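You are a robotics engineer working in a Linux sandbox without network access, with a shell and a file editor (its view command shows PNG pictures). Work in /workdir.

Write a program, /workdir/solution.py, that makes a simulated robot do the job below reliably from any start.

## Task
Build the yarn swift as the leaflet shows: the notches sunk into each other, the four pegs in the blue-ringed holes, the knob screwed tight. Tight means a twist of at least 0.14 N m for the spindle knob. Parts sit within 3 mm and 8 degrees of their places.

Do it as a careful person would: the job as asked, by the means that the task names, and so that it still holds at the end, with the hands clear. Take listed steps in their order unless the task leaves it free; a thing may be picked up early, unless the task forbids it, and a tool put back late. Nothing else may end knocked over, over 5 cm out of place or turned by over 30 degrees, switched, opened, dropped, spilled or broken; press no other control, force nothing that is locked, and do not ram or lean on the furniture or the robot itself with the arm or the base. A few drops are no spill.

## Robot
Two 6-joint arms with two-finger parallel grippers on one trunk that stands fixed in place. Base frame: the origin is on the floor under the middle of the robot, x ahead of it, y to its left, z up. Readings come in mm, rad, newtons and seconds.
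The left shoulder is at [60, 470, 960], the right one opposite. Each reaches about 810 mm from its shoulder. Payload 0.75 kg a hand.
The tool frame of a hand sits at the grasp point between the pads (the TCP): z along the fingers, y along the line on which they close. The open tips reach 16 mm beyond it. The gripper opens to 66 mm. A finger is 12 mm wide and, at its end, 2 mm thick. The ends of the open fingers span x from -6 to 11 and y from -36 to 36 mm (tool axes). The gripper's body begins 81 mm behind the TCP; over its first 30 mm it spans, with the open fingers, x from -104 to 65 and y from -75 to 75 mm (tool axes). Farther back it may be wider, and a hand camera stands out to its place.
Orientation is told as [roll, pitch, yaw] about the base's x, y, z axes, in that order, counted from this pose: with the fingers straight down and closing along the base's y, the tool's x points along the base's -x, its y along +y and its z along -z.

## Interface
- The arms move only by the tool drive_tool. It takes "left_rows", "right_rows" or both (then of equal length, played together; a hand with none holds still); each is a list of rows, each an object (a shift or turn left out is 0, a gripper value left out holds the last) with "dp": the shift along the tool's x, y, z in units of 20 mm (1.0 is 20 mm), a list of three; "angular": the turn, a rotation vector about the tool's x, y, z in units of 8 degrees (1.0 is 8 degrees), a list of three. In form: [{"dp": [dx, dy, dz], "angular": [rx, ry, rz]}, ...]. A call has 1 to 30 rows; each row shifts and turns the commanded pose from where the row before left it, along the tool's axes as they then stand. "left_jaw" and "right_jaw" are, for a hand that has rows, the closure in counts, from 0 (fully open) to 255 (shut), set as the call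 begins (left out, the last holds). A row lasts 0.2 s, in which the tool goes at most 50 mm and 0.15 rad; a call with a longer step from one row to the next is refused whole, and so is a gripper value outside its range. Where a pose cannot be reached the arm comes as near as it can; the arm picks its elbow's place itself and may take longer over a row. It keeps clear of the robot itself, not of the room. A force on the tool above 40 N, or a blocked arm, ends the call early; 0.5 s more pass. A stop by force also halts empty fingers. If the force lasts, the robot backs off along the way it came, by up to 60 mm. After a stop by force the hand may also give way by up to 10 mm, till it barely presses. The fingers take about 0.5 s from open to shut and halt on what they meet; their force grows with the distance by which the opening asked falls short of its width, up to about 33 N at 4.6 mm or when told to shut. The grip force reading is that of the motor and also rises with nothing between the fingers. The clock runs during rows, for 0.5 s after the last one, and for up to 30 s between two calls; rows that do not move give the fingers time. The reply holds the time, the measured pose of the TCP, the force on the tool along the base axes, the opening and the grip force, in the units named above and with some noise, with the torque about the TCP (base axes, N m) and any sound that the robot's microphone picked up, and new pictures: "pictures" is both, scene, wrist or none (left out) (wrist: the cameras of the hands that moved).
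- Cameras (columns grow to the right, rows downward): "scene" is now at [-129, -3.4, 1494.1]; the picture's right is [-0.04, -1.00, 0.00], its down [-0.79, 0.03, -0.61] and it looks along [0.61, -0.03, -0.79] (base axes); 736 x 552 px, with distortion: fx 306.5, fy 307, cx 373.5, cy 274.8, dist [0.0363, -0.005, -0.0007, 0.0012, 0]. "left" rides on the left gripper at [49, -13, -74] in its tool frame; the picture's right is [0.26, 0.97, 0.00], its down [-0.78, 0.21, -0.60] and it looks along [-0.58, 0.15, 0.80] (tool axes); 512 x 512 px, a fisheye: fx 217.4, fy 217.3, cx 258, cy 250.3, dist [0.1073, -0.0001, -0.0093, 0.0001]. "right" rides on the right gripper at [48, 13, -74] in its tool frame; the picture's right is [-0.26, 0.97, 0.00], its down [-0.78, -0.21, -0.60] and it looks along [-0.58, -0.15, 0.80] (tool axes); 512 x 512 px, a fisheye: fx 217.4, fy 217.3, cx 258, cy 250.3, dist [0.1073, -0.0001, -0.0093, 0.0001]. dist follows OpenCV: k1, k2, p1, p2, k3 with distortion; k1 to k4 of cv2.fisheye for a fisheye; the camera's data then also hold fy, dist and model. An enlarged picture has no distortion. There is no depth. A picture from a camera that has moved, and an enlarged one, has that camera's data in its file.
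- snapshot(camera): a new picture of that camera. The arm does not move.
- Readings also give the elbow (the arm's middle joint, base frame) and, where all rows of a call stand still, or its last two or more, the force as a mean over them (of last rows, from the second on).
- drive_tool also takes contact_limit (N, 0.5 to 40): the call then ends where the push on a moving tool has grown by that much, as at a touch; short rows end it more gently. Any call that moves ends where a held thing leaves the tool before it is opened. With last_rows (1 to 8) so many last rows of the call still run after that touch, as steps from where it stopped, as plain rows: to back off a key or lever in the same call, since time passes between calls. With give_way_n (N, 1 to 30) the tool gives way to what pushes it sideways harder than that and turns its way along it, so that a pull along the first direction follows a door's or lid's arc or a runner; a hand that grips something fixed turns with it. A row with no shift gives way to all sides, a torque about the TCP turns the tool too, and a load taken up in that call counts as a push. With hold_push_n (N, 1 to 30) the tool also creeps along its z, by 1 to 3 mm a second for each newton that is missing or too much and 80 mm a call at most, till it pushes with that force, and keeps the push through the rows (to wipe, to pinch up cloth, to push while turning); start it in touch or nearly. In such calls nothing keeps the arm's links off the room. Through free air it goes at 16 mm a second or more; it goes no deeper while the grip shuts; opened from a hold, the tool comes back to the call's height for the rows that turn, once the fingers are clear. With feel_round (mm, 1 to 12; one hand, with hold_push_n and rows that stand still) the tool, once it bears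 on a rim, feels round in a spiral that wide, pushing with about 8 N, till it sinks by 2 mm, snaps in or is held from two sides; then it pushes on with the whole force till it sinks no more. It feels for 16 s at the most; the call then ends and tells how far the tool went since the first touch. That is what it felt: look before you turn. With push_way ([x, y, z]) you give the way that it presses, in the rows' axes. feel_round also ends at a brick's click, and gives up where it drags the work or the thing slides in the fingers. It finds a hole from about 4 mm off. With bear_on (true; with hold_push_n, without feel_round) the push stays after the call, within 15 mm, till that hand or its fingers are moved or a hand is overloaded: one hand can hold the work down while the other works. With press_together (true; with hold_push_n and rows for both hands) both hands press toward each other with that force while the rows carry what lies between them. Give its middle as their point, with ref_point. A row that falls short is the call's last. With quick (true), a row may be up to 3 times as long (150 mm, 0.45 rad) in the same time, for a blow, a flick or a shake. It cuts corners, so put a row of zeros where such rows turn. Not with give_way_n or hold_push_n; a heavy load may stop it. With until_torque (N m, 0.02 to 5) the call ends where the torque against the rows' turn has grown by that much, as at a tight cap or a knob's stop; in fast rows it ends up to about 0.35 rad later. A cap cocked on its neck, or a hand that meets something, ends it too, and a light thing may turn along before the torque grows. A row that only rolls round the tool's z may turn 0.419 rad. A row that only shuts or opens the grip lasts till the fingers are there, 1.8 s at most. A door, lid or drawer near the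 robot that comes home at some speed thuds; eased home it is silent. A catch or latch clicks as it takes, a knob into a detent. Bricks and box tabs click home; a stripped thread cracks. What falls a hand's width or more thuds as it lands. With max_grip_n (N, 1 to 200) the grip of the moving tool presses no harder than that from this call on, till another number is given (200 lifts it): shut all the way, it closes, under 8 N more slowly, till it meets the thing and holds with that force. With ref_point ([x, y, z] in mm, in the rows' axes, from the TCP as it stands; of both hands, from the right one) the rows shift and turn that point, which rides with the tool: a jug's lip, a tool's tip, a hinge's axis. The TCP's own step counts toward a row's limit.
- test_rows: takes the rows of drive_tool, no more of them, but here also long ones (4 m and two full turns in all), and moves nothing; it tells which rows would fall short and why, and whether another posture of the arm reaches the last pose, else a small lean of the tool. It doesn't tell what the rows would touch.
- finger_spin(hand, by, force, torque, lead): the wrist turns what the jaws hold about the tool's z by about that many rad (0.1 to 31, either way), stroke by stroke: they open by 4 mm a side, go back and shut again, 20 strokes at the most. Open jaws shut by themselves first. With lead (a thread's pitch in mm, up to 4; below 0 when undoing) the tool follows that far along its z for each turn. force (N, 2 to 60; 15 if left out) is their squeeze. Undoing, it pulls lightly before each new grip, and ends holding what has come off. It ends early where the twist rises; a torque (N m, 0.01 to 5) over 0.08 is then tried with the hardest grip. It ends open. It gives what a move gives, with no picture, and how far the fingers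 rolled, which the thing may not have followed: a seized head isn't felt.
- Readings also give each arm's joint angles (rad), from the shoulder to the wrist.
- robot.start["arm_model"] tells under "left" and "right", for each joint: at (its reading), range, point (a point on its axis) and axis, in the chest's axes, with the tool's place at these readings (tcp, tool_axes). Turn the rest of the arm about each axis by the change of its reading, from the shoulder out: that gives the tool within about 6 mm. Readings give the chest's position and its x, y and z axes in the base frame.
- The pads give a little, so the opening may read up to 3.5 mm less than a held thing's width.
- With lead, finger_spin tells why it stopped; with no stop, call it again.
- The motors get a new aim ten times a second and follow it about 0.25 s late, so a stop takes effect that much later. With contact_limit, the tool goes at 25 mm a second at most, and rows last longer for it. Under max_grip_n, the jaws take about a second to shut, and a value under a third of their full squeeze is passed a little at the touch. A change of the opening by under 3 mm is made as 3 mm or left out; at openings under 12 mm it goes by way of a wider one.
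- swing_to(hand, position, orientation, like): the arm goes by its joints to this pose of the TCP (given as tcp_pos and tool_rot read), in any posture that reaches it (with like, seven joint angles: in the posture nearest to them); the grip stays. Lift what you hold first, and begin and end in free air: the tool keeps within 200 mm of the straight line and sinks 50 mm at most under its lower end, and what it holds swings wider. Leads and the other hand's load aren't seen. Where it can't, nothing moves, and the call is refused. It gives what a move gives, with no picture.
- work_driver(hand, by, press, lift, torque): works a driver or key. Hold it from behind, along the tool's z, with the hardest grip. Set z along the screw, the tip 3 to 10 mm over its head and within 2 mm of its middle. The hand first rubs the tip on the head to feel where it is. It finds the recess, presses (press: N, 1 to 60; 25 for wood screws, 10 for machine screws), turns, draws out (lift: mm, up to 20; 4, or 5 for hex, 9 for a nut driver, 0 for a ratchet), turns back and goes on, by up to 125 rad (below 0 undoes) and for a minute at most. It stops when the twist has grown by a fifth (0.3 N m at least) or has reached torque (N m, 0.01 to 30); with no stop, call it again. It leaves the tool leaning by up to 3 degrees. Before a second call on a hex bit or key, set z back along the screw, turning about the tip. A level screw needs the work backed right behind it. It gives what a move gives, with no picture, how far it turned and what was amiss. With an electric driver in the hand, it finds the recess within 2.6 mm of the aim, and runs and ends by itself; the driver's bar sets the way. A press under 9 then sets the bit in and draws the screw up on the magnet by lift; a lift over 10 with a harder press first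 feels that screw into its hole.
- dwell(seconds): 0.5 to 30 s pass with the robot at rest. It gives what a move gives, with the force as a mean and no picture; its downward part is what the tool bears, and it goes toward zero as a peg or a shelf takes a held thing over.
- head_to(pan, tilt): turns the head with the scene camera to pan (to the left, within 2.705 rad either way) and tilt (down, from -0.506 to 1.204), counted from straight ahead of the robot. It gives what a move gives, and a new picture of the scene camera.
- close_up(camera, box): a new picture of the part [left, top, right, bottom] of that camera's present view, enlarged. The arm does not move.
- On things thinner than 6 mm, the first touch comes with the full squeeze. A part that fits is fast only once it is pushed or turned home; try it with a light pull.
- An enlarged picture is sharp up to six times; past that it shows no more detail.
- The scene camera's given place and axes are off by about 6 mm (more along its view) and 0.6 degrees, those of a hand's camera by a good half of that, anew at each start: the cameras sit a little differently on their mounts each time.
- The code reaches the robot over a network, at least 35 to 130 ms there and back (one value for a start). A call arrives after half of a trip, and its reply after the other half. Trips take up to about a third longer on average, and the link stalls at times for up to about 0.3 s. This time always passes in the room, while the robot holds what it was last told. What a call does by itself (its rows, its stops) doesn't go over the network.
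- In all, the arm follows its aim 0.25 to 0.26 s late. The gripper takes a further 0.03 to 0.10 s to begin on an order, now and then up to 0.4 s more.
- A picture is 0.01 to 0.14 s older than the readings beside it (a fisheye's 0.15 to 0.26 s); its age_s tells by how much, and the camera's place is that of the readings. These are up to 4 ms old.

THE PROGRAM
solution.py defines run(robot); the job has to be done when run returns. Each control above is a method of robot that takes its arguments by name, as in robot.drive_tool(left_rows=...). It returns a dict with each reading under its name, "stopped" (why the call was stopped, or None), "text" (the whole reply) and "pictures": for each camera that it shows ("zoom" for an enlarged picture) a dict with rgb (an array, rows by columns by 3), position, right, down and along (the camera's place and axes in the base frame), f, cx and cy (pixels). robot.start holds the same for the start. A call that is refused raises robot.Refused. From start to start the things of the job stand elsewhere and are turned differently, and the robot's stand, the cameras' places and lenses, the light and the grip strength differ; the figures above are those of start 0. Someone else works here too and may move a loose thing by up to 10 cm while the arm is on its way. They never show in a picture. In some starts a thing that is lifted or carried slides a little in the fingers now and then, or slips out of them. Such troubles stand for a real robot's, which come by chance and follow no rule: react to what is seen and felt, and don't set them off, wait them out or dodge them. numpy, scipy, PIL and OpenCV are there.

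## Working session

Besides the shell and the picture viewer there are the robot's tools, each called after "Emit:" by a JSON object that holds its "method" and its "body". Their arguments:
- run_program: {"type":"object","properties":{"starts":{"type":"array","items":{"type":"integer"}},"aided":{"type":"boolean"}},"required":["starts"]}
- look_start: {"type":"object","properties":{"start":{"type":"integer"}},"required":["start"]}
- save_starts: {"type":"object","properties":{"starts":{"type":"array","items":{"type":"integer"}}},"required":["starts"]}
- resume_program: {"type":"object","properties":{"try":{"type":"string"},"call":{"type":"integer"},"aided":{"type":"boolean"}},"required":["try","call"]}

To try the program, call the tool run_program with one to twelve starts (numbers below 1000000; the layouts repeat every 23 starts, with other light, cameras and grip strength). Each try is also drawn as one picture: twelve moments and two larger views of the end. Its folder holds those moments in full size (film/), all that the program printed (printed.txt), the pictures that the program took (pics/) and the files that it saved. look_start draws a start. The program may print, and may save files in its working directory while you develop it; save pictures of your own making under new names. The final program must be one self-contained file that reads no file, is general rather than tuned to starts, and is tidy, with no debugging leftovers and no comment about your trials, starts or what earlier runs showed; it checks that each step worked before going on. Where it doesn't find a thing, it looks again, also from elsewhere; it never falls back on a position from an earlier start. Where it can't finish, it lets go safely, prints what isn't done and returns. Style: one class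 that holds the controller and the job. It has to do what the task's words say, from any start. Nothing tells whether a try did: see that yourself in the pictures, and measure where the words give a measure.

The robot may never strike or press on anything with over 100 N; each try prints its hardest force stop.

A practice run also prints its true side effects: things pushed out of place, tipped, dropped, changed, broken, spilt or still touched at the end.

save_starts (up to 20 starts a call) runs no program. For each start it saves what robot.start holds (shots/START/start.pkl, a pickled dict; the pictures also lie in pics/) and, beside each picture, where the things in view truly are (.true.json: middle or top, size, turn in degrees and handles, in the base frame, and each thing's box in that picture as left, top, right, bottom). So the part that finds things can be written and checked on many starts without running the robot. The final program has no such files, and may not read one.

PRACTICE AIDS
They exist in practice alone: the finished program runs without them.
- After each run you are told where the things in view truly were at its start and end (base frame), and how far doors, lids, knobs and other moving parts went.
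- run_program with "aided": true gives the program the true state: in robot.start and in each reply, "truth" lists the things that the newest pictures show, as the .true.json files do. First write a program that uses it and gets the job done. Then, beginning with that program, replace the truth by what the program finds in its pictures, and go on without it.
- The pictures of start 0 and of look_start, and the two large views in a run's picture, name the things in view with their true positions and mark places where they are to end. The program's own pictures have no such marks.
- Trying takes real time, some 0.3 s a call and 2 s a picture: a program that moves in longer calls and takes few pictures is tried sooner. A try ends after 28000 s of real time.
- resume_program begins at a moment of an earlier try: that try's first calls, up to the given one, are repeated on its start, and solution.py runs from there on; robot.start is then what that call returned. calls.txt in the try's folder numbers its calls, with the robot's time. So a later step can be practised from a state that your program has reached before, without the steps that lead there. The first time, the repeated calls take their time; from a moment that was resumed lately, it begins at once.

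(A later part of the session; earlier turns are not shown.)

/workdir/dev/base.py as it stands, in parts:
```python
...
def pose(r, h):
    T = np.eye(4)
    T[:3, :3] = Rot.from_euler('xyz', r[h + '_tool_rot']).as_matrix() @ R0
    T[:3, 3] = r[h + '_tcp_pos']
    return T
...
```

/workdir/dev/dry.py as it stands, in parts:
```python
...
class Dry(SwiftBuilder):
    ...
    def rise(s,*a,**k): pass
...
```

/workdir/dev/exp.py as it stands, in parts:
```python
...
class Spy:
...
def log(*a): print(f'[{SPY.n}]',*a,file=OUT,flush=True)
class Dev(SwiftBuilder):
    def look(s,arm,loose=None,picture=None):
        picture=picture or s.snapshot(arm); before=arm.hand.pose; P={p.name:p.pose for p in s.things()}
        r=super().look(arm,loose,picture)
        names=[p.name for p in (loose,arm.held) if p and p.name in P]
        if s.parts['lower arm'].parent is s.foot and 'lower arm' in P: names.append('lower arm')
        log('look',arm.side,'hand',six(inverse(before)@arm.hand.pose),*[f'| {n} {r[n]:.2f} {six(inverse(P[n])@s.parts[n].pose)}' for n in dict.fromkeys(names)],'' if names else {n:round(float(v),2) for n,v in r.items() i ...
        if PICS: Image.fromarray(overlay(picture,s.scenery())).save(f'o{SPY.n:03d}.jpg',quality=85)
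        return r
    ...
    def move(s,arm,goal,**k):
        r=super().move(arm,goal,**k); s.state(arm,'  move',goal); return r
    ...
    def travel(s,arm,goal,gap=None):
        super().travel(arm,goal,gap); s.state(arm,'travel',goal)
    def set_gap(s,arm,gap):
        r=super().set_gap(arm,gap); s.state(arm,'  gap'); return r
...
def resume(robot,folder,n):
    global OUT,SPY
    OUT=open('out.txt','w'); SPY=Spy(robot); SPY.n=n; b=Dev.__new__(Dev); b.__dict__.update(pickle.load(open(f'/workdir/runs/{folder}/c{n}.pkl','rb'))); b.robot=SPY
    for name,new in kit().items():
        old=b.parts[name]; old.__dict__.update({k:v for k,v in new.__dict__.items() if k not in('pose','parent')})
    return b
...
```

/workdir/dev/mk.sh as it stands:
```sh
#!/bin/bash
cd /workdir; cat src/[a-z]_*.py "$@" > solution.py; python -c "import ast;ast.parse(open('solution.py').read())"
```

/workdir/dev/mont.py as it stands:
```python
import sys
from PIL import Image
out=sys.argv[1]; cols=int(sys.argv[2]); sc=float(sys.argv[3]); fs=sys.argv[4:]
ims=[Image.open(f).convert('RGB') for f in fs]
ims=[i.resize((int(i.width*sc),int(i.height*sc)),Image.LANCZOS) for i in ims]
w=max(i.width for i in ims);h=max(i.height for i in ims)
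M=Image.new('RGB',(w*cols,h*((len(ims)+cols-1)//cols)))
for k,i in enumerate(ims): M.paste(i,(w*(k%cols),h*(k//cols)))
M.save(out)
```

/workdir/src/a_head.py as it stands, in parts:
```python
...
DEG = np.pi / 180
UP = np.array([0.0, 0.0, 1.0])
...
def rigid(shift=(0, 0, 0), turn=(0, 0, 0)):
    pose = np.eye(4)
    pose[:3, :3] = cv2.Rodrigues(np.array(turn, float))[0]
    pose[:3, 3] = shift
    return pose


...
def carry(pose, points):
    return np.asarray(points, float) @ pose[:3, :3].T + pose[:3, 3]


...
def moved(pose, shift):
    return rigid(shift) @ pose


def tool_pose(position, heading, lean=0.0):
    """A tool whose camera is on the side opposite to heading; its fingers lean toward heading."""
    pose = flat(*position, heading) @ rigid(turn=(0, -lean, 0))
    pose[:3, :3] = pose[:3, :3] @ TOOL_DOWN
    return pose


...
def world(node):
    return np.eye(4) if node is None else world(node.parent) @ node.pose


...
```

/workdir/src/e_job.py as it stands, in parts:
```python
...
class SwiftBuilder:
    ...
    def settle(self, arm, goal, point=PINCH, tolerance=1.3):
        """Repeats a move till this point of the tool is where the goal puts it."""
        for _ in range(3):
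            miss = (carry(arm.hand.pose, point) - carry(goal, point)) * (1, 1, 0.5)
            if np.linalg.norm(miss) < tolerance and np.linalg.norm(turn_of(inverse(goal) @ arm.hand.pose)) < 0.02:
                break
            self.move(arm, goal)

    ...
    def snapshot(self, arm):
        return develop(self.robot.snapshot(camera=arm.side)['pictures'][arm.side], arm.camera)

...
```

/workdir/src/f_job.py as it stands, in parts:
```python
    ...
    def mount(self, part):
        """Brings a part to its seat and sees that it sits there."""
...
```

Emit:
{"method": "run_program", "body": {"starts": [24,23,41,25]}}

```text
start 24: the program ran to its end; ended at 1046 s after 453 calls; force stops 0; side effects: none; picture: runs/035_start24/film.png
truly, at the start (base frame, mm): long swift foot middle [437.0, -93.0, 785.0], turned -14.0 degrees; short swift foot middle [452.0, 125.0, 750.0], turned -19.0 degrees; tall spacer middle [605.0, -222.0, 755.0], turned -146.0 degrees; lower swift arm middle [490.0, 446.0, 749.0], turned 125.0 degrees; upper swift arm middle [506.0, 270.0, 749.0], turned 1.0 degrees; nylon washer middle [367.0, -406.0, 745.0], turned 141.0 degrees; skein peg middle [601.0, -315.0, 802.0], turned -96.0 degrees; skein peg middle [597.0, -358.0, 802.0], turned -96.0 degrees; skein peg middle [593.0, -401.0, 802.0], turned -96.0 degrees; skein peg middle [588.0, -444.0, 802.0], turned -96.0 degrees; yarn guide post middle [584.0, -486.0, 810.0], turned -96.0 degrees; spindle knob middle [451.0, -378.0, 751.0], turned 118.0 degrees; peg block middle [593.0, -401.0, 752.0], turned -96.0 degrees
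truly, at the end (base frame, mm): long swift foot middle [365.0, -64.0, 785.0], turned -85.0 degrees; short swift foot middle [361.0, -25.0, 750.0], turned 4.0 degrees; tall spacer middle [361.0, -24.0, 775.0], turned -153.0 degrees; lower swift arm middle [361.0, -24.0, 799.0], turned -42.0 degrees; upper swift arm middle [361.0, -24.0, 799.0], turned 49.0 degrees; nylon washer middle [361.0, -25.0, 813.0], turned 67.0 degrees; skein peg middle [445.0, -100.0, 849.0], turned -50.0 degrees; skein peg middle [283.0, 45.0, 853.0], turned -29.0 degrees; skein peg middle [428.0, 48.0, 855.0], turned 63.0 degrees; skein peg middle [588.0, -444.0, 802.0], turned -96.0 degrees; yarn guide post middle [583.0, -487.0, 810.0], turned -96.0 degrees; spindle knob middle [361.0, -25.0, 830.0], turned -56.0 degrees
peg 3: the peg 3 does not sit in its place
peg 3: the peg 3 is not to be seen
peg 3: the peg 3 is not to be seen
peg 3: the peg 3 is not to be seen
peg 3: the peg 3 is not where it was
peg 3: the peg 3 is not to be seen
Not done: peg 3, peg 4, post, final check

start 23: the program ran to its end; ended at 778 s after 299 calls; force stops 0; side effects: none; picture: runs/035_start23/film.png
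truly, at the start (base frame, mm): long swift foot middle [569.0, -20.0, 785.0], turned 106.0 degrees; short swift foot middle [376.0, 194.0, 750.0], turned 92.0 degrees; tall spacer middle [464.0, -234.0, 755.0], turned -120.0 degrees; lower swift arm middle [567.0, 456.0, 749.0], turned 180.0 degrees; upper swift arm middle [583.0, 361.0, 749.0], turned -13.0 degrees; nylon washer middle [458.0, 30.0, 745.0], turned 166.0 degrees; skein peg middle [637.0, -230.0, 802.0], turned -104.0 degrees; skein peg middle [626.0, -271.0, 802.0], turned -104.0 degrees; skein peg middle [616.0, -313.0, 802.0], turned -104.0 degrees; skein peg middle [605.0, -355.0, 802.0], turned -104.0 degrees; yarn guide post middle [595.0, -397.0, 810.0], turned -104.0 degrees; spindle knob middle [491.0, -369.0, 751.0], turned -67.0 degrees
truly, at the end (base frame, mm): long swift foot middle [443.0, -31.0, 785.0], turned -29.0 degrees; short swift foot middle [408.0, -11.0, 750.0], turned -119.0 degrees; tall spacer middle [408.0, -12.0, 775.0], turned -151.0 degrees; lower swift arm middle [433.0, 58.0, 769.0], turned 30.0 degrees; upper swift arm middle [583.0, 361.0, 749.0], turned -13.0 degrees; nylon washer middle [463.0, 223.0, 745.0], turned -111.0 degrees; skein peg middle [637.0, -230.0, 802.0], turned -104.0 degrees; skein peg middle [626.0, -271.0, 802.0], turned -104.0 degrees; skein peg middle [616.0, -313.0, 802.0], turned -104.0 degrees; skein peg middle [605.0, -355.0, 802.0], turned -104.0 degrees; yarn guide post middle [595.0, -397.0, 810.0], turned -104.0 degrees; spindle knob middle [491.0, -369.0, 751.0], turned -67.0 degrees
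lower arm: the lower arm has slipped out of the fingers
lower arm: the lower arm is not to be seen
lower arm: the lower arm is not where it was
lower arm: the lower arm is not to be seen
lower arm: the lower arm is not where it was
lower arm: the lower arm is not where it was
Not done: lower arm, upper arm, washer, knob, peg 1, peg 2, peg 3, peg 4, post, final check

start 41: the program ran to its end; ended at 1416 s after 590 calls; force stops 0; side effects: none; picture: runs/035_start41/film.png
truly, at the start (base frame, mm): long swift foot middle [532.0, -5.0, 785.0], turned 95.0 degrees; short swift foot middle [630.0, 17.0, 750.0], turned -106.0 degrees; tall spacer middle [614.0, -215.0, 755.0], turned 17.0 degrees; lower swift arm middle [599.0, 450.0, 749.0], turned 18.0 degrees; upper swift arm middle [538.0, 264.0, 749.0], turned 20.0 degrees; nylon washer middle [375.0, -158.0, 745.0], turned 136.0 degrees; skein peg middle [560.0, -279.0, 802.0], turned -75.0 degrees; skein peg middle [571.0, -321.0, 802.0], turned -75.0 degrees; skein peg middle [582.0, -362.0, 802.0], turned -75.0 degrees; skein peg middle [593.0, -404.0, 802.0], turned -75.0 degrees; yarn guide post middle [604.0, -446.0, 810.0], turned -75.0 degrees; spindle knob middle [486.0, -224.0, 751.0], turned 23.0 degrees
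truly, at the end (base frame, mm): long swift foot middle [405.0, -50.0, 785.0], turned -27.0 degrees; short swift foot middle [369.0, -31.0, 750.0], turned -117.0 degrees; lower swift arm middle [370.0, -31.0, 799.0], turned 15.0 degrees; upper swift arm middle [370.0, -31.0, 799.0], turned -74.0 degrees; nylon washer middle [370.0, -31.0, 813.0], turned 100.0 degrees; skein peg middle [471.0, 0.0, 848.0], turned 1.0 degrees; skein peg middle [261.0, -61.0, 847.0], turned -57.0 degrees; skein peg middle [107.0, -119.0, 53.0], turned -41.0 degrees; skein peg middle [342.0, 80.0, 849.0], turned 32.0 degrees; yarn guide post middle [532.0, -114.0, 806.0], turned -10.0 degrees; spindle knob middle [370.0, -31.0, 830.0], turned 122.0 degrees
final check: the peg 3 has left its place
peg 3: the peg 3 is not to be seen
peg 2: no hand can take the peg 2 to its place
peg 2: the peg 2 is not where it was
peg 2: the peg 2 is not where it was
peg 2: the peg 2 is not where it was
peg 2: the peg 2 is not where it was
peg 2: the peg 2 is not where it was
Not done: peg 2, peg 3, final check

start 25: the program ran to its end; ended at 1321 s after 544 calls; force stops 0; side effects: none; picture: runs/035_start25/film.png
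truly, at the start (base frame, mm): long swift foot middle [491.0, -63.0, 785.0], turned 71.0 degrees; short swift foot middle [443.0, 202.0, 750.0], turned -2.0 degrees; tall spacer middle [314.0, -446.0, 755.0], turned -122.0 degrees; lower swift arm middle [482.0, 313.0, 749.0], turned -12.0 degrees; upper swift arm middle [499.0, 464.0, 749.0], turned -1.0 degrees; nylon washer middle [370.0, -101.0, 745.0], turned 27.0 degrees; skein peg middle [498.0, -355.0, 802.0], turned -105.0 degrees; skein peg middle [487.0, -397.0, 802.0], turned -105.0 degrees; skein peg middle [476.0, -438.0, 802.0], turned -105.0 degrees; skein peg middle [465.0, -480.0, 802.0], turned -105.0 degrees; yarn guide post middle [454.0, -521.0, 810.0], turned -105.0 degrees; spindle knob middle [599.0, -351.0, 751.0], turned -156.0 degrees; peg block middle [476.0, -438.0, 752.0], turned -105.0 degrees
truly, at the end (base frame, mm): long swift foot middle [376.0, -50.0, 785.0], turned -93.0 degrees; short swift foot middle [378.0, -11.0, 750.0], turned 177.0 degrees; lower swift arm middle [378.0, -10.0, 799.0], turned -32.0 degrees; upper swift arm middle [378.0, -10.0, 799.0], turned 57.0 degrees; nylon washer middle [379.0, -11.0, 813.0], turned 22.0 degrees; skein peg middle [285.0, 48.0, 846.0], turned 102.0 degrees; skein peg middle [473.0, -65.0, 847.0], turned 37.0 degrees; skein peg middle [318.0, -102.0, 846.0], turned -172.0 degrees; skein peg middle [465.0, -480.0, 802.0], turned -105.0 degrees; yarn guide post middle [454.0, -522.0, 810.0], turned -105.0 degrees; spindle knob middle [378.0, -10.0, 830.0], turned 48.0 degrees; peg block middle [477.0, -439.0, 752.0], turned -105.0 degrees
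lower arm: the lower arm has slipped out of the fingers
peg 3: the peg 3 does not sit in its place
peg 3: the peg 3 is not to be seen
peg 1: no hand can take the peg 1 to its place
peg 1: no hand can take the peg 1 to its place
peg 1: no hand can take the peg 1 to its place
peg 1: no hand can take the peg 1 to its place
peg 1: no hand can take the peg 1 to its place
peg 1: no hand can take the peg 1 to its place
Not done: peg 1, peg 2, peg 3, peg 4, post, final check
```

```bash
cd /workdir; grep -E "STEP|SETBACK|LOWERED|RELEASE|TWIST|SLIDE|PRESSED|locate|!|END" runs/035_start24/out.txt | cut -c1-170 | sed -n 1,200p | awk 'NR>14' | head -75
```

```text
[10]   locate short foot None [1.00 94.00] [4.6 2.4 0.0 -0.0 0.0 1.0] at [460 128 740]
[10]   locate short foot None [0.56 84.00] [45.4 1.0 -0.0 -0.0 -0.0 1.0] at [490 119 740]
[10]   locate short foot None [0.57 101.00] [-46.5 2.9 -0.0 -0.0 0.0 -2.8] at [441 134 740]
[10]   locate spacer None [0.93 30.00] [-13.2 2.8 -0.0 0.0 -0.0 0.0] at [620 -216 740]
[10]   locate spacer None [0.82 22.00] [0.0 2.4 -11.5 -0.1 0.0 -0.0] at [603 -217 757]
[10]   locate spacer None [0.48 23.00] [0.0 6.1 -8.2 -0.2 -0.0 -0.0] at [606 -225 757]
[10]   locate spacer None [0.58 31.00] [0.0 3.5 11.1 -0.1 0.0 -0.0] at [631 -224 757]
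[10]   locate spacer None [0.55 29.00] [0.0 -3.8 11.1 0.3 0.0 -0.0] at [633 -215 757]
[10]   locate spacer None [0.49 35.00] [-0.0 -7.6 3.1 -0.6 -0.0 -0.0] at [628 -205 757]
[10]   locate spacer None [0.52 21.00] [0.0 -6.4 -8.6 0.2 -0.0 0.0] at [612 -202 757]
[10]   locate spacer None [0.81 21.00] [0.0 -2.4 -11.4 -0.0 0.0 -0.0] at [605 -208 757]
[10]   locate washer None [0.97 33.00] [-2.3 0.1 -0.0 0.0 0.0 -0.0] at [383 -403 740]
[10]   locate knob None [1.00 26.00] [-2.0 0.9 -0.0 0.0 0.0 0.0] at [467 -374 740]
[10]   locate knob None [0.70 27.00] [0.0 3.4 -10.2 -0.0 0.0 0.0] at [453 -372 755]
[10]   locate knob None [0.54 28.00] [-0.0 7.7 -6.3 -0.2 0.0 0.0] at [455 -376 755]
[10]   locate knob None [0.57 28.00] [0.0 10.1 3.4 -0.2 -0.0 -0.0] at [463 -381 755]
[10]   locate knob None [0.65 26.00] [0.0 6.7 8.8 -0.1 -0.0 0.0] at [468 -379 755]
[10]   locate knob None [1.00 25.00] [0.0 1.7 11.5 -0.2 0.0 0.0] at [471 -376 755]
[10]   locate knob None [0.76 25.00] [0.0 -4.8 10.8 0.4 -0.0 0.0] at [472 -370 755]
[10]   locate knob None [0.54 28.00] [0.0 -7.9 6.8 0.0 -0.0 0.0] at [472 -367 755]
[10]   locate knob None [0.53 19.00] [0.0 -9.0 5.9 -0.2 0.0 -0.0] at [467 -367 755]
[10]   locate knob None [0.62 29.00] [0.0 -10.6 -3.1 -0.4 0.0 -0.0] at [462 -362 755]
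[10]   locate knob None [0.77 22.00] [0.0 -5.7 -8.1 -0.2 0.0 -0.0] at [459 -362 755]
[10]   locate knob None [1.00 24.00] [0.0 -1.9 -10.7 0.0 -0.0 -0.0] at [454 -366 755]
[29] STEP long foot t 93.3
[46] STEP short foot t 123.4
[72] LOWERED 14 calls
[72] RELEASE short foot [1.6 -1.5 15.6 0.1 -0.2 -179.8]
[77] PRESSED 0.5
[79]   locate short foot long foot [1.00 59.00] [0.3 -0.1 -0.4 0.1 0.2 -0.1] at [381 -12 740]
[79] STEP spacer t 181.7
[103] LOWERED 12 calls
[103] RELEASE spacer [0.6 0.4 0.1 0.1 0.2 75.1]
[106]   locate spacer long foot [1.00 16.00] [0.1 0.2 -0.4 0.1 0.5 0.0] at [381 -14 760]
[106] STEP lower arm t 231.8
[129] LOWERED 11 calls
[129] RELEASE lower arm [1.0 0.4 0.8 0.1 -0.2 -0.1]
[132]   locate lower arm long foot [0.98 156.00] [0.2 -0.3 0.9 -0.3 0.3 0.0] at [382 -12 791]
[132] STEP upper arm t 283.1
[152] LOWERED 12 calls
[152] RELEASE upper arm [-0.3 0.3 14.5 0.0 0.3 0.2]
[157] PRESSED -0.4
[159]   locate upper arm lower arm [0.75 193.00] [0.0 -0.0 0.0 -0.1 -0.0 0.0] at [382 -13 790]
[159] STEP washer t 323.8
[181] LOWERED 10 calls
[181] RELEASE washer [-0.1 1.2 2.3 0.4 0.3 -0.1]
[184]   locate washer long foot [0.91 32.00] [-0.1 0.0 -0.0 0.7 -0.2 0.0] at [380 -14 808]
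[184] STEP knob t 371.1
[202] LOWERED 9 calls
[261]   ! drive_tool ['stopped in row 20 (right hand): the torque grew by the amount asked; the commanded pose is'] M [0.12, 0.14, -0.18] [0.07, -0.07, -0.03]
[264]   ! drive_tool ['stopped in row 10 (right hand): the torque grew by the amount asked; the commanded pose is'] M [0.07, 0.12, -0.07] [0.03, -0.05, 0.0]
[268]   locate knob long foot [0.88 34.00] [-0.1 -0.1 -0.0 0.2 0.1 0.0] at [371 -23 818]
[268] STEP peg 1 t 537.5
[284] LOWERED 6 calls
[284] RELEASE peg 1 [-0.3 0.5 0.6 0.4 0.2 135.0]
[287]   locate peg 1 lower arm [0.95 78.00] [-0.1 -0.3 -0.6 0.1 -0.3 0.0] at [458 -90 792]
[287] STEP peg 2 t 566.5
[303] LOWERED 8 calls
[303] RELEASE peg 2 [-0.0 0.5 -0.2 0.2 0.0 -134.9]
[306]   locate peg 2 lower arm [0.89 75.00] [-0.2 -0.2 -0.8 0.2 -0.6 0.0] at [284 46 792]
[306] STEP peg 3 t 598.8
[324] LOWERED 9 calls
[324] RELEASE peg 3 [0.6 -0.1 -2.0 -0.2 0.2 125.9]
[327]   locate peg 3 upper arm [0.40 85.00] [-0.5 -0.4 0.8 -0.6 -1.5 -0.0] at [442 61 794]
[327] SETBACK Setback('the peg 3 does not sit in its place')
[333]   locate peg 1 lower arm [0.86 57.00] [0.1 -0.1 2.7 0.9 -3.0 0.0] at [452 -93 795]
[333]   locate peg 1 None [0.53 34.00] [0.0 -1.9 12.5 -2.9 0.0 -0.0] at [614 -124 747]
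[333]   locate peg 1 None [0.47 43.00] [0.0 -3.5 -5.0 -3.5 0.0 -0.0] at [515 -103 747]
[333]   locate peg 2 lower arm [0.32 31.00] [0.1 0.5 6.9 -0.7 0.2 -0.0] at [286 51 800]
[333]   locate peg 3 upper arm [0.04 50.00] [-0.0 0.3 5.7 -0.3 -0.0 0.0] at [441 62 799]
[333]   locate peg 3 upper arm [0.06 54.00] [-0.1 -0.2 7.9 0.2 -0.1 0.0] at [441 63 801]
[336]   locate peg 2 lower arm [0.00 0.00] [0.0 0.0 0.0 0.0 0.0 0.0] at [286 51 793]
[336]   locate peg 3 upper arm [0.13 2.00] [-0.0 -0.0 7.5 0.0 -0.0 0.0] at [441 63 800]
[336]   locate peg 3 upper arm [0.13 4.00] [-0.0 0.0 4.6 -0.0 -0.0 -0.0] at [440 63 797]
[338]   locate peg 2 lower arm [0.00 0.00] [0.0 0.0 0.0 0.0 0.0 0.0] at [287 52 793]
```

View /workdir/runs/035_start24/film.png

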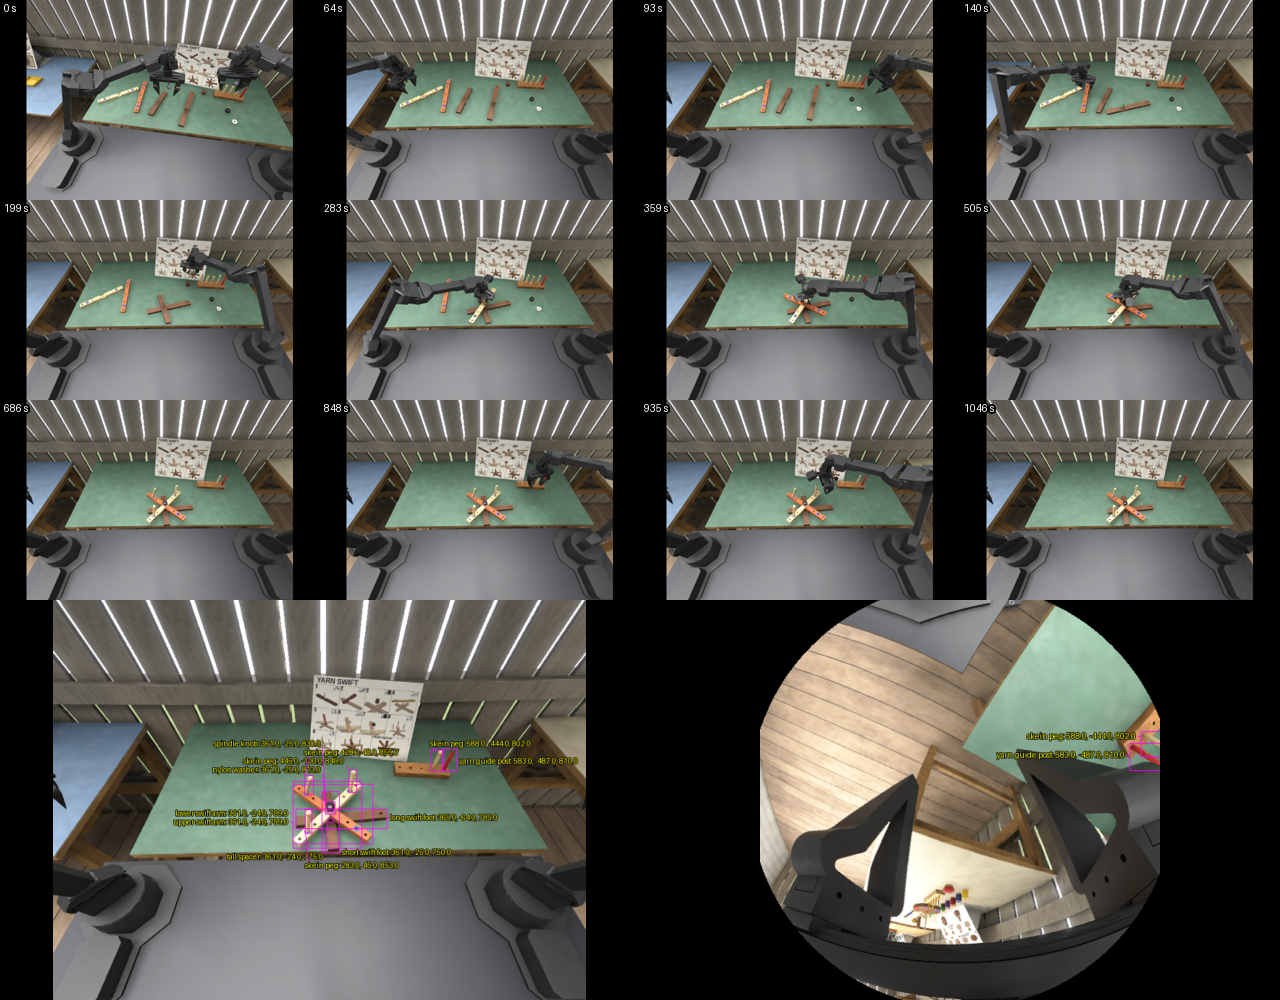

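```bash
cd /workdir && sed -n '/^\[268\] STEP/,/^\[327\] SETB/p' runs/035_start24/out.txt | cut -c1-200 | grep -vE "travel|TAKE" | tail -32; cat > dev/x5.py <<'E'
def pegs(b,tag):
    T=b.robot.snapshot(camera='scene')['truth']
    a=[t for t in T if 'lower' in t['name']][0]; u=[t for t in T if 'upper' in t['name']][0]
    log('T',tag,'t',round(SPY.last['t']),f"arm y{a['yaw']:.0f} t{a['tilt']} t{u['tilt']} z{a['foot_top_z']}{u['foot_top_z']}",*[f"| z{t['centre'][2]-846:.0f} y{(t['yaw']-a['yaw'])%90:.0f} t{t['tilt']}" for t in T if 'skein' in t['name'] and t['centre'][2]>825])
def run(robot):
    b=resume(robot,'035_start24',268)
    rel=b.release
    def release(arm,parent):
        pegs(b,'before'); rel(arm,parent); pegs(b,'after')
    b.release=release
    for n in ('peg 1','peg 2','peg 3'):
        try: b.mount(b.parts[n])
        except Setback as e: log('T',e)
        b.done.add(n)
        pegs(b,n)
        for s in (3,5,10,20):
            b.robot.dwell(seconds=s); pegs(b,'dwell')
E
dev/mk.sh dev/exp.py dev/x5.py
```

```text
[301]   move [0.3 -0.5 -0.6 -0.1 -0.2 -0.2] F [1 2 -0] gap 12.4 h [-0.4 0.6 19.4]
[302]   move [-0.5 -0.5 -1.2 0.3 -0.1 0.1] F [1 0 1] gap 12.4 h [0.4 0.1 9.2]
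[303]   move [0.2 0.5 -0.5 -0.0 -0.1 0.1] F [-1 -4 0] gap 12.4 h [-0.4 -0.4 -0.2]
[303] LOWERED 8 calls
[303] RELEASE peg 2 [-0.0 0.5 -0.2 0.2 0.0 -134.9]
[304]   gap  F [-2 -3 1] gap 26.5
[305]   move [0.6 -1.3 -0.7 -0.0 -0.2 -0.3] F [-1 0 -3] gap 26.5
[306] look right hand [-0.0 -0.0 -0.1 0.0 -0.0 -0.0] | long foot 0.98 [-0.2 -0.1 -0.0 -0.0 -0.0 -0.0] | lower arm 0.90 [0.0 0.1 -0.0 -0.1 -0.1 -0.1] 
[306]   locate peg 2 lower arm [0.89 75.00] [-0.2 -0.2 -0.8 0.2 -0.6 0.0] at [284 46 792]
[306] STEP peg 3 t 598.8
[309] look right hand [0.3 0.0 0.6 0.0 -0.0 -0.0] | block 1.00 [-0.3 0.2 0.0 0.0 -0.0 0.0] | lower arm 0.00 [0.0 0.0 0.0 0.0 0.0 0.0] 
[310]   move [0.1 0.8 -0.6 0.2 -0.4 0.1] F [2 0 1] gap 37.4
[311] look right hand [0.1 -0.0 0.1 0.0 0.0 -0.0] | block 1.00 [0.0 -0.2 0.0 -0.0 -0.0 -0.1] | lower arm 0.00 [0.0 0.0 0.0 0.0 0.0 0.0] 
[312]   move [-0.8 -0.1 -1.7 -0.1 0.3 -0.0] F [-2 -0 0] gap 37.4
[313]   gap  F [-0 1 1] gap 12.4
[314]   move [1.2 -0.5 0.2 -0.3 0.1 -0.3] F [0 0 -2] gap 12.4
[315] look right hand [-0.1 0.2 -0.1 0.0 -0.0 0.0] | peg 3 0.85 [0.2 0.8 -0.4 1.7 -0.9 -0.0] | lower arm 0.00 [0.0 0.0 0.0 0.0 0.0 0.0] 
[317] look right hand [0.3 0.0 0.6 -0.0 0.0 0.0] | long foot 0.96 [0.6 0.1 0.0 0.0 0.0 0.2] | peg 3 0.85 [-0.1 -0.3 0.1 -0.2 0.0 0.0] | lower arm 0.00 [0.1 -0.0 0.0 0.1 0.0 -0.2] 
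[318]   move [0.9 -0.8 2.5 0.3 0.0 -0.2] F [1 1 1] gap 12.4 h [-1.0 0.5 22.6]
[319] look right hand [0.0 -0.0 0.0 -0.0 -0.0 0.0] | peg 3 0.83 [-0.3 -0.1 -0.1 -0.1 0.2 -0.0] | lower arm 0.00 [0.1 -0.0 0.0 0.0 0.0 0.0] 
[320]   move [1.1 -1.0 -0.0 -0.3 0.1 -0.1] F [-4 -6 -2] gap 12.4 h [-1.0 1.2 20.0]
[321]   move [0.3 -0.5 -0.9 -0.1 -0.1 0.1] F [3 4 -1] gap 12.4 h [-0.4 0.5 19.1]
[322]   move [0.9 0.6 0.8 -0.1 -0.1 -0.0] F [0 0 1] gap 12.4 h [-1.0 -0.6 10.9]
[323]   move [0.4 0.4 1.1 -0.0 -0.2 0.0] F [1 1 1] gap 12.4 h [-0.5 -0.4 3.0]
[324]   move [0.3 0.5 -0.0 -0.1 -0.2 -0.1] F [-0 1 1] gap 12.4 h [-0.5 -0.4 -2.0]
[324] LOWERED 9 calls
[324] RELEASE peg 3 [0.6 -0.1 -2.0 -0.2 0.2 125.9]
[325]   gap  F [-1 -1 1] gap 26.5
[326]   move [1.2 -0.3 -0.2 -0.1 -0.1 -0.5] F [-0 0 -3] gap 26.5
[327] look right hand [0.0 -0.1 0.0 -0.0 -0.0 0.0] | long foot 0.96 [-0.3 -0.8 -0.0 0.0 -0.0 -0.2] | lower arm 0.00 [-0.1 0.1 0.0 0.1 0.2 -2.2] 
[327]   locate peg 3 upper arm [0.40 85.00] [-0.5 -0.4 0.8 -0.6 -1.5 -0.0] at [442 61 794]
[327] SETBACK Setback('the peg 3 does not sit in its place')
```

Emit:
{"method": "resume_program", "body": {"try": "035_start24", "call": 268, "aided": true}}

```text
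start 24: the program ran to its end; ended at 764 s after 100 calls; force stops 0; side effects: none; picture: runs/036_start24/film.png
truly, at the start (base frame, mm): long swift foot middle [437.0, -93.0, 785.0], turned -14.0 degrees; short swift foot middle [452.0, 125.0, 750.0], turned -19.0 degrees; tall spacer middle [605.0, -222.0, 755.0], turned -146.0 degrees; lower swift arm middle [490.0, 446.0, 749.0], turned 125.0 degrees; upper swift arm middle [506.0, 270.0, 749.0], turned 1.0 degrees; nylon washer middle [367.0, -406.0, 745.0], turned 141.0 degrees; skein peg middle [601.0, -315.0, 802.0], turned -96.0 degrees; skein peg middle [597.0, -358.0, 802.0], turned -96.0 degrees; skein peg middle [593.0, -401.0, 802.0], turned -96.0 degrees; skein peg middle [588.0, -444.0, 802.0], turned -96.0 degrees; yarn guide post middle [584.0, -486.0, 810.0], turned -96.0 degrees; spindle knob middle [451.0, -378.0, 751.0], turned 118.0 degrees; peg block middle [593.0, -401.0, 752.0], turned -96.0 degrees
truly, at the end (base frame, mm): long swift foot middle [365.0, -64.0, 785.0], turned -85.0 degrees; short swift foot middle [361.0, -25.0, 750.0], turned 5.0 degrees; tall spacer middle [361.0, -24.0, 775.0], turned -154.0 degrees; lower swift arm middle [362.0, -25.0, 799.0], turned -40.0 degrees; upper swift arm middle [362.0, -25.0, 799.0], turned 50.0 degrees; nylon washer middle [361.0, -25.0, 813.0], turned 60.0 degrees; skein peg middle [446.0, -94.0, 846.0], turned -85.0 degrees; skein peg middle [277.0, 45.0, 846.0], turned 6.0 degrees; skein peg middle [431.0, 60.0, 846.0], turned -4.0 degrees; skein peg middle [588.0, -443.0, 802.0], turned -96.0 degrees; yarn guide post middle [584.0, -486.0, 810.0], turned -96.0 degrees; spindle knob middle [361.0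, -24.0, 830.0], turned -57.0 degrees; swift leaflet middle [783.0, -170.0, 873.0], turned -101.0 degrees
```

```bash
cd /workdir; ls runs | tail -3; grep -E "\] T " runs/036_start24/out.txt | cut -c1-200; grep -E "look" runs/036_start24/out.txt | grep -oE "^\[[0-9]+\]|lower arm [0-9.]+" | paste -sd' ' | cut -c1-900
```

```text
035_start25
035_start41
036_start24
[288] T before t 567 arm y-39 t0 t0 z[790.0, 808.0][790.0, 808.0] | z0 y45 t1
[290] T after t 568 arm y-39 t0 t0 z[790.0, 808.0][790.0, 808.0] | z0 y45 t0
[293] T peg 1 t 570 arm y-39 t0 t0 z[790.0, 808.0][790.0, 808.0] | z0 y45 t0
[295] T dwell t 574 arm y-39 t0 t0 z[790.0, 808.0][790.0, 808.0] | z0 y45 t0
[297] T dwell t 580 arm y-39 t0 t0 z[790.0, 808.0][790.0, 808.0] | z0 y45 t0
[299] T dwell t 590 arm y-39 t0 t0 z[790.0, 808.0][790.0, 808.0] | z0 y45 t0
[301] T dwell t 611 arm y-39 t0 t0 z[790.0, 808.0][790.0, 808.0] | z0 y45 t0
[322] T before t 644 arm y-40 t0 t0 z[790.0, 808.0][790.0, 808.0] | z0 y45 t0 | z2 y46 t1
[324] T after t 646 arm y-40 t0 t0 z[790.0, 808.0][790.0, 808.0] | z0 y45 t0 | z1 y46 t0
[327] T peg 2 t 648 arm y-40 t0 t0 z[790.0, 808.0][790.0, 808.0] | z0 y45 t0 | z0 y46 t0
[329] T dwell t 652 arm y-40 t0 t0 z[790.0, 808.0][790.0, 808.0] | z0 y45 t0 | z0 y46 t0
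[331] T dwell t 658 arm y-40 t0 t0 z[790.0, 808.0][790.0, 808.0] | z0 y45 t0 | z0 y46 t0
[333] T dwell t 668 arm y-40 t0 t0 z[790.0, 808.0][790.0, 808.0] | z0 y45 t0 | z0 y46 t0
[335] T dwell t 689 arm y-40 t0 t0 z[790.0, 808.0][790.0, 808.0] | z0 y45 t0 | z0 y46 t0
[355] T before t 720 arm y-40 t0 t0 z[790.0, 808.0][789.0, 809.0] | z0 y45 t0 | z0 y46 t0 | z0 y36 t2
[357] T after t 722 arm y-40 t0 t0 z[790.0, 808.0][790.0, 808.0] | z0 y45 t0 | z0 y46 t0 | z0 y36 t0
[360] T peg 3 t 724 arm y-40 t0 t0 z[790.0, 808.0][790.0, 808.0] | z0 y45 t0 | z0 y46 t0 | z0 y36 t0
[362] T dwell t 728 arm y-40 t0 t0 z[790.0, 808.0][790.0, 808.0] | z0 y45 t0 | z0 y46 t0 | z0 y36 t0
[364] T dwell t 733 arm y-40 t0 t0 z[790.0, 808.0][790.0, 808.0] | z0 y45 t0 | z0 y46 t0 | z0 y36 t0
[366] T dwell t 744 arm y-40 t0 t0 z[790.0, 808.0][790.0, 808.0] | z0 y45 t0 | z0 y46 t0 | z0 y36 t0
[368] T dwell t 764 arm y-40 t0 t0 z[790.0, 808.0][790.0, 808.0] | z0 y45 t0 | z0 y46 t0 | z0 y36 t0
[270] lower arm 0.00 [273] lower arm 0.00 [277] lower arm 0.00 [279] lower arm 0.98 [281] lower arm 0.99 [292] lower arm 0.99 [303] lower arm 0.00 [306] lower arm 0.00 [311] lower arm 0.00 [314] lower arm 0.90 [316] lower arm 0.91 [326] lower arm 0.90 [338] lower arm 0.00 [340] lower arm 0.00 [345] lower arm 0.00 [347] lower arm 0.00 [349] lower arm 0.00 [359] lower arm 0.00
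```

```bash
cd /workdir && sed -n 320,334p runs/035_start24/calls.txt | cut -c1-330; python dev/mont.py pics/m.png 3 0.62 runs/035_start24/o317.jpg runs/035_start24/o319.jpg runs/035_start24/o327.jpg; ls runs/035_start24/s*.jpg
```

```text
320 624.7 s drive_tool
321 625.8 s drive_tool
322 627.4 s drive_tool
323 629.0 s drive_tool
324 630.3 s drive_tool
325 631.9 s drive_tool
326 633.6 s drive_tool
327 633.7 s snapshot
328 640.8 s drive_tool
329 644.0 s drive_tool
330 645.0 s head_to
331 645.0 s close_up
332 645.1 s close_up
333 645.2 s close_up
334 656.9 s drive_tool
runs/035_start24/s010.jpg
runs/035_start24/s333.jpg
runs/035_start24/s357.jpg
runs/035_start24/s381.jpg
runs/035_start24/s405.jpg
runs/035_start24/s433.jpg
```

View /workdir/pics/m.png

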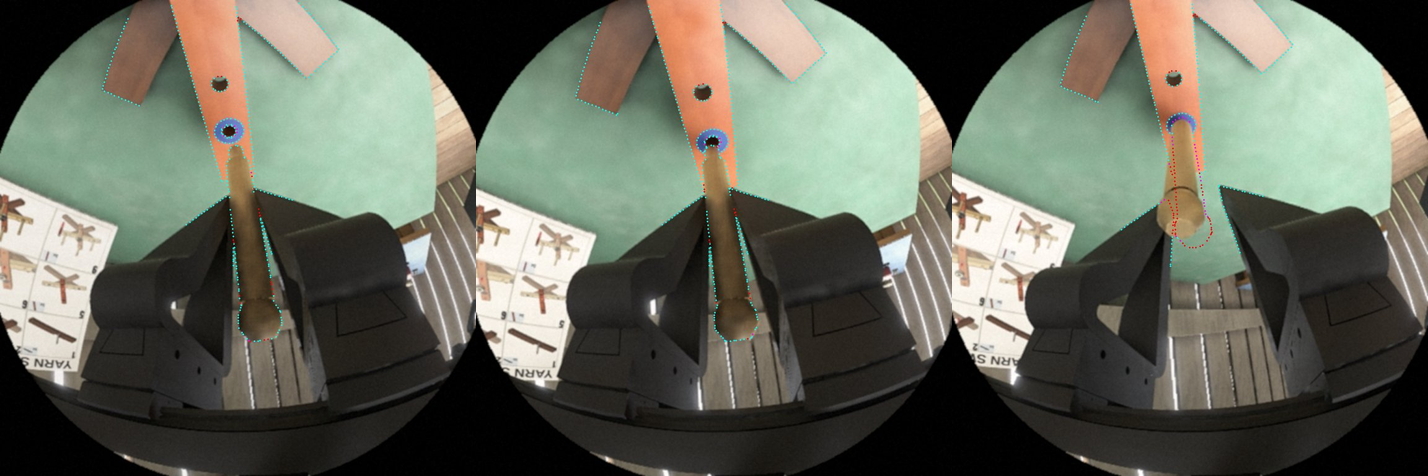

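```bash
cd /workdir && cat > dev/x6.py <<'E'
def run(robot):
    global OUT,SPY
    OUT=open('out.txt','w'); SPY=Spy(robot)
    def pegs(tag):
        r=robot.snapshot(camera='scene'); T=r['truth']
        a=[t for t in T if 'lower' in t['name']][0]; u=[t for t in T if 'upper' in t['name']][0]
        log('T',tag,f"arm y{a['yaw']:.0f} t{a['tilt']} t{u['tilt']} z{a['foot_top_z']}{u['foot_top_z']}",*[f"| z{t['centre'][2]-846:.0f} y{(t['yaw']-a['yaw'])%90:.0f} t{t['tilt']}" for t in T if 'skein' in t['name'] and t['centre'][2]>825])
    pegs('start')
    for k in range(4): robot.dwell(seconds=0.5); pegs('hold')
    robot.drive_tool(right_rows=[{}]*4,right_jaw=154); pegs('open')
    for k in range(6): robot.dwell(seconds=0.5); pegs('open')
E
dev/mk.sh dev/exp.py dev/x6.py
```

```text
(no output)
```

Emit:
{"method": "resume_program", "body": {"try": "035_start24", "call": 324, "aided": true}}

```text
start 24: the program ran to its end; ended at 643 s after 23 calls; force stops 0; side effects: none; picture: runs/037_start24/film.png
truly, at the start (base frame, mm): long swift foot middle [437.0, -93.0, 785.0], turned -14.0 degrees; short swift foot middle [452.0, 125.0, 750.0], turned -19.0 degrees; tall spacer middle [605.0, -222.0, 755.0], turned -146.0 degrees; lower swift arm middle [490.0, 446.0, 749.0], turned 125.0 degrees; upper swift arm middle [506.0, 270.0, 749.0], turned 1.0 degrees; nylon washer middle [367.0, -406.0, 745.0], turned 141.0 degrees; skein peg middle [601.0, -315.0, 802.0], turned -96.0 degrees; skein peg middle [597.0, -358.0, 802.0], turned -96.0 degrees; skein peg middle [593.0, -401.0, 802.0], turned -96.0 degrees; skein peg middle [588.0, -444.0, 802.0], turned -96.0 degrees; yarn guide post middle [584.0, -486.0, 810.0], turned -96.0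 degrees; spindle knob middle [451.0, -378.0, 751.0], turned 118.0 degrees; peg block middle [593.0, -401.0, 752.0], turned -96.0 degrees
truly, at the end (base frame, mm): long swift foot middle [365.0, -64.0, 785.0], turned -85.0 degrees; short swift foot middle [362.0, -24.0, 750.0], turned 5.0 degrees; tall spacer middle [362.0, -24.0, 775.0], turned -153.0 degrees; lower swift arm middle [362.0, -24.0, 799.0], turned -40.0 degrees; upper swift arm middle [362.0, -24.0, 799.0], turned 50.0 degrees; nylon washer middle [362.0, -24.0, 813.0], turned 64.0 degrees; skein peg middle [442.0, -95.0, 849.0], turned -61.0 degrees; skein peg middle [278.0, 47.0, 851.0], turned -18.0 degrees; skein peg middle [432.0, 61.0, 847.0], turned -30.0 degrees; skein peg middle [588.0, -444.0, 802.0], turned -96.0 degrees; yarn guide post middle [583.0, -487.0, 810.0], turned -96.0 degrees; spindle knob middle [362.0, -24.0, 830.0], turned -57.0 degrees; swift leaflet middle [783.0, -170.0, 873.0], turned -101.0 degrees
```

```bash
cd /workdir && cat runs/037_start24/out.txt | cut -c1-200
```

```text
[0] T start arm y-39 t0 t1 z[790.0, 808.0][787.0, 811.0] | z0 y45 t0 | z1 y45 t0 | z-1 y36 t2
[0] T hold arm y-39 t0 t1 z[790.0, 808.0][787.0, 811.0] | z0 y45 t0 | z1 y45 t0 | z-1 y36 t2
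[0] T hold arm y-39 t0 t1 z[790.0, 808.0][787.0, 811.0] | z0 y45 t0 | z1 y45 t0 | z-1 y36 t2
[0] T hold arm y-39 t0 t1 z[790.0, 808.0][787.0, 811.0] | z0 y45 t0 | z1 y45 t0 | z-1 y36 t2
[0] T hold arm y-39 t0 t1 z[790.0, 808.0][787.0, 811.0] | z0 y45 t0 | z1 y45 t0 | z-1 y36 t2
[0] T open arm y-40 t0 t0 z[790.0, 808.0][790.0, 808.0] | z3 y69 t5 | z5 y22 t1 | z1 y10 t1
[0] T open arm y-40 t0 t0 z[790.0, 808.0][790.0, 808.0] | z3 y69 t5 | z5 y22 t1 | z1 y10 t1
[0] T open arm y-40 t0 t0 z[790.0, 808.0][790.0, 808.0] | z3 y69 t5 | z5 y22 t1 | z1 y10 t1
[0] T open arm y-40 t0 t0 z[790.0, 808.0][790.0, 808.0] | z3 y69 t5 | z5 y22 t1 | z1 y10 t1
[0] T open arm y-40 t0 t0 z[790.0, 808.0][790.0, 808.0] | z3 y69 t5 | z5 y22 t1 | z1 y10 t1
[0] T open arm y-40 t0 t0 z[790.0, 808.0][790.0, 808.0] | z3 y69 t5 | z5 y22 t1 | z1 y10 t1
[0] T open arm y-40 t0 t0 z[790.0, 808.0][790.0, 808.0] | z3 y69 t5 | z5 y22 t1 | z1 y10 t1
```

```bash
cd /workdir && cat > dev/x5.py <<'E'
def pegs(b,tag):
    T=b.robot.snapshot(camera='scene')['truth']
    a=[t for t in T if 'lower' in t['name']][0]; u=[t for t in T if 'upper' in t['name']][0]; f=[t for t in T if 'long' in t['name']][0]
    log('T',tag,'Fz',SPY.last['right_wrist_force'][2],f"foot t{f['tilt']} arm y{a['yaw']:.0f} lo{a['foot_top_z'][1]-808:.0f} up{u['foot_top_z'][1]-808:.0f}",*[f"| z{t['centre'][2]-846:.0f} y{(t['yaw']-a['yaw'])%90:.0f} t{t['tilt']}" for t in T if 'skein' in t['name'] and t['centre'][2]>825])
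E
cat > dev/x6.py <<'E'
def run(robot):
    b=resume(robot,'035_start24',327); arm=b.arms[1]
    b.rise(arm,60); pegs(b,'start')
    for n in ('peg 3','peg 2'):
        p=b.parts[n]
        b.set_gap(arm,0)
        place=tool_pose(carry(world(p),(0,0,125)),(60 if n=='peg 3' else 75)*DEG,25*DEG)@rigid((-3,0,-15))
        b.travel(arm,moved(place,15*UP)); b.look(arm); b.move(arm,place); b.settle(arm,place)
        for d in (6,12,18,24,30,36,42,48,54):
            b.move(arm,moved(place,-d*UP),step=3,free=False); pegs(b,f'{n} d{d} at {arm.hand.pose[2,3]-place[2,3]+16:.1f}')
        for d in (36,24,18,12,0,-20):
            b.move(arm,moved(place,-d*UP),step=2,free=False); pegs(b,f'{n} d{d} at {arm.hand.pose[2,3]-place[2,3]+16:.1f}')
E
dev/mk.sh dev/exp.py dev/x5.py dev/x6.py
```

```text
(no output)
```

Emit:
{"method": "resume_program", "body": {"try": "035_start24", "call": 327, "aided": true}}

```text
start 24: the program ran to its end; ended at 710 s after 72 calls; force stops 0; side effects: none; picture: runs/038_start24/film.png
truly, at the start (base frame, mm): long swift foot middle [437.0, -93.0, 785.0], turned -14.0 degrees; short swift foot middle [452.0, 125.0, 750.0], turned -19.0 degrees; tall spacer middle [605.0, -222.0, 755.0], turned -146.0 degrees; lower swift arm middle [490.0, 446.0, 749.0], turned 125.0 degrees; upper swift arm middle [506.0, 270.0, 749.0], turned 1.0 degrees; nylon washer middle [367.0, -406.0, 745.0], turned 141.0 degrees; skein peg middle [601.0, -315.0, 802.0], turned -96.0 degrees; skein peg middle [597.0, -358.0, 802.0], turned -96.0 degrees; skein peg middle [593.0, -401.0, 802.0], turned -96.0 degrees; skein peg middle [588.0, -444.0, 802.0], turned -96.0 degrees; yarn guide post middle [584.0, -486.0, 810.0], turned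 -96.0 degrees; spindle knob middle [451.0, -378.0, 751.0], turned 118.0 degrees; peg block middle [593.0, -401.0, 752.0], turned -96.0 degrees
truly, at the end (base frame, mm): long swift foot middle [360.0, -69.0, 785.0], turned -84.0 degrees; short swift foot middle [356.0, -30.0, 750.0], turned 5.0 degrees; tall spacer middle [356.0, -29.0, 775.0], turned -155.0 degrees; lower swift arm middle [356.0, -30.0, 799.0], turned -45.0 degrees; upper swift arm middle [356.0, -30.0, 799.0], turned 46.0 degrees; nylon washer middle [356.0, -29.0, 813.0], turned 64.0 degrees; skein peg middle [437.0, -110.0, 849.0], turned -53.0 degrees; skein peg middle [283.0, 42.0, 853.0], turned -29.0 degrees; skein peg middle [425.0, 35.0, 854.0], turned 61.0 degrees; skein peg middle [588.0, -444.0, 802.0], turned -96.0 degrees; yarn guide post middle [583.0, -487.0, 810.0], turned -96.0 degrees; spindle knob middle [356.0, -30.0, 830.0], turned -56.0 degrees
```

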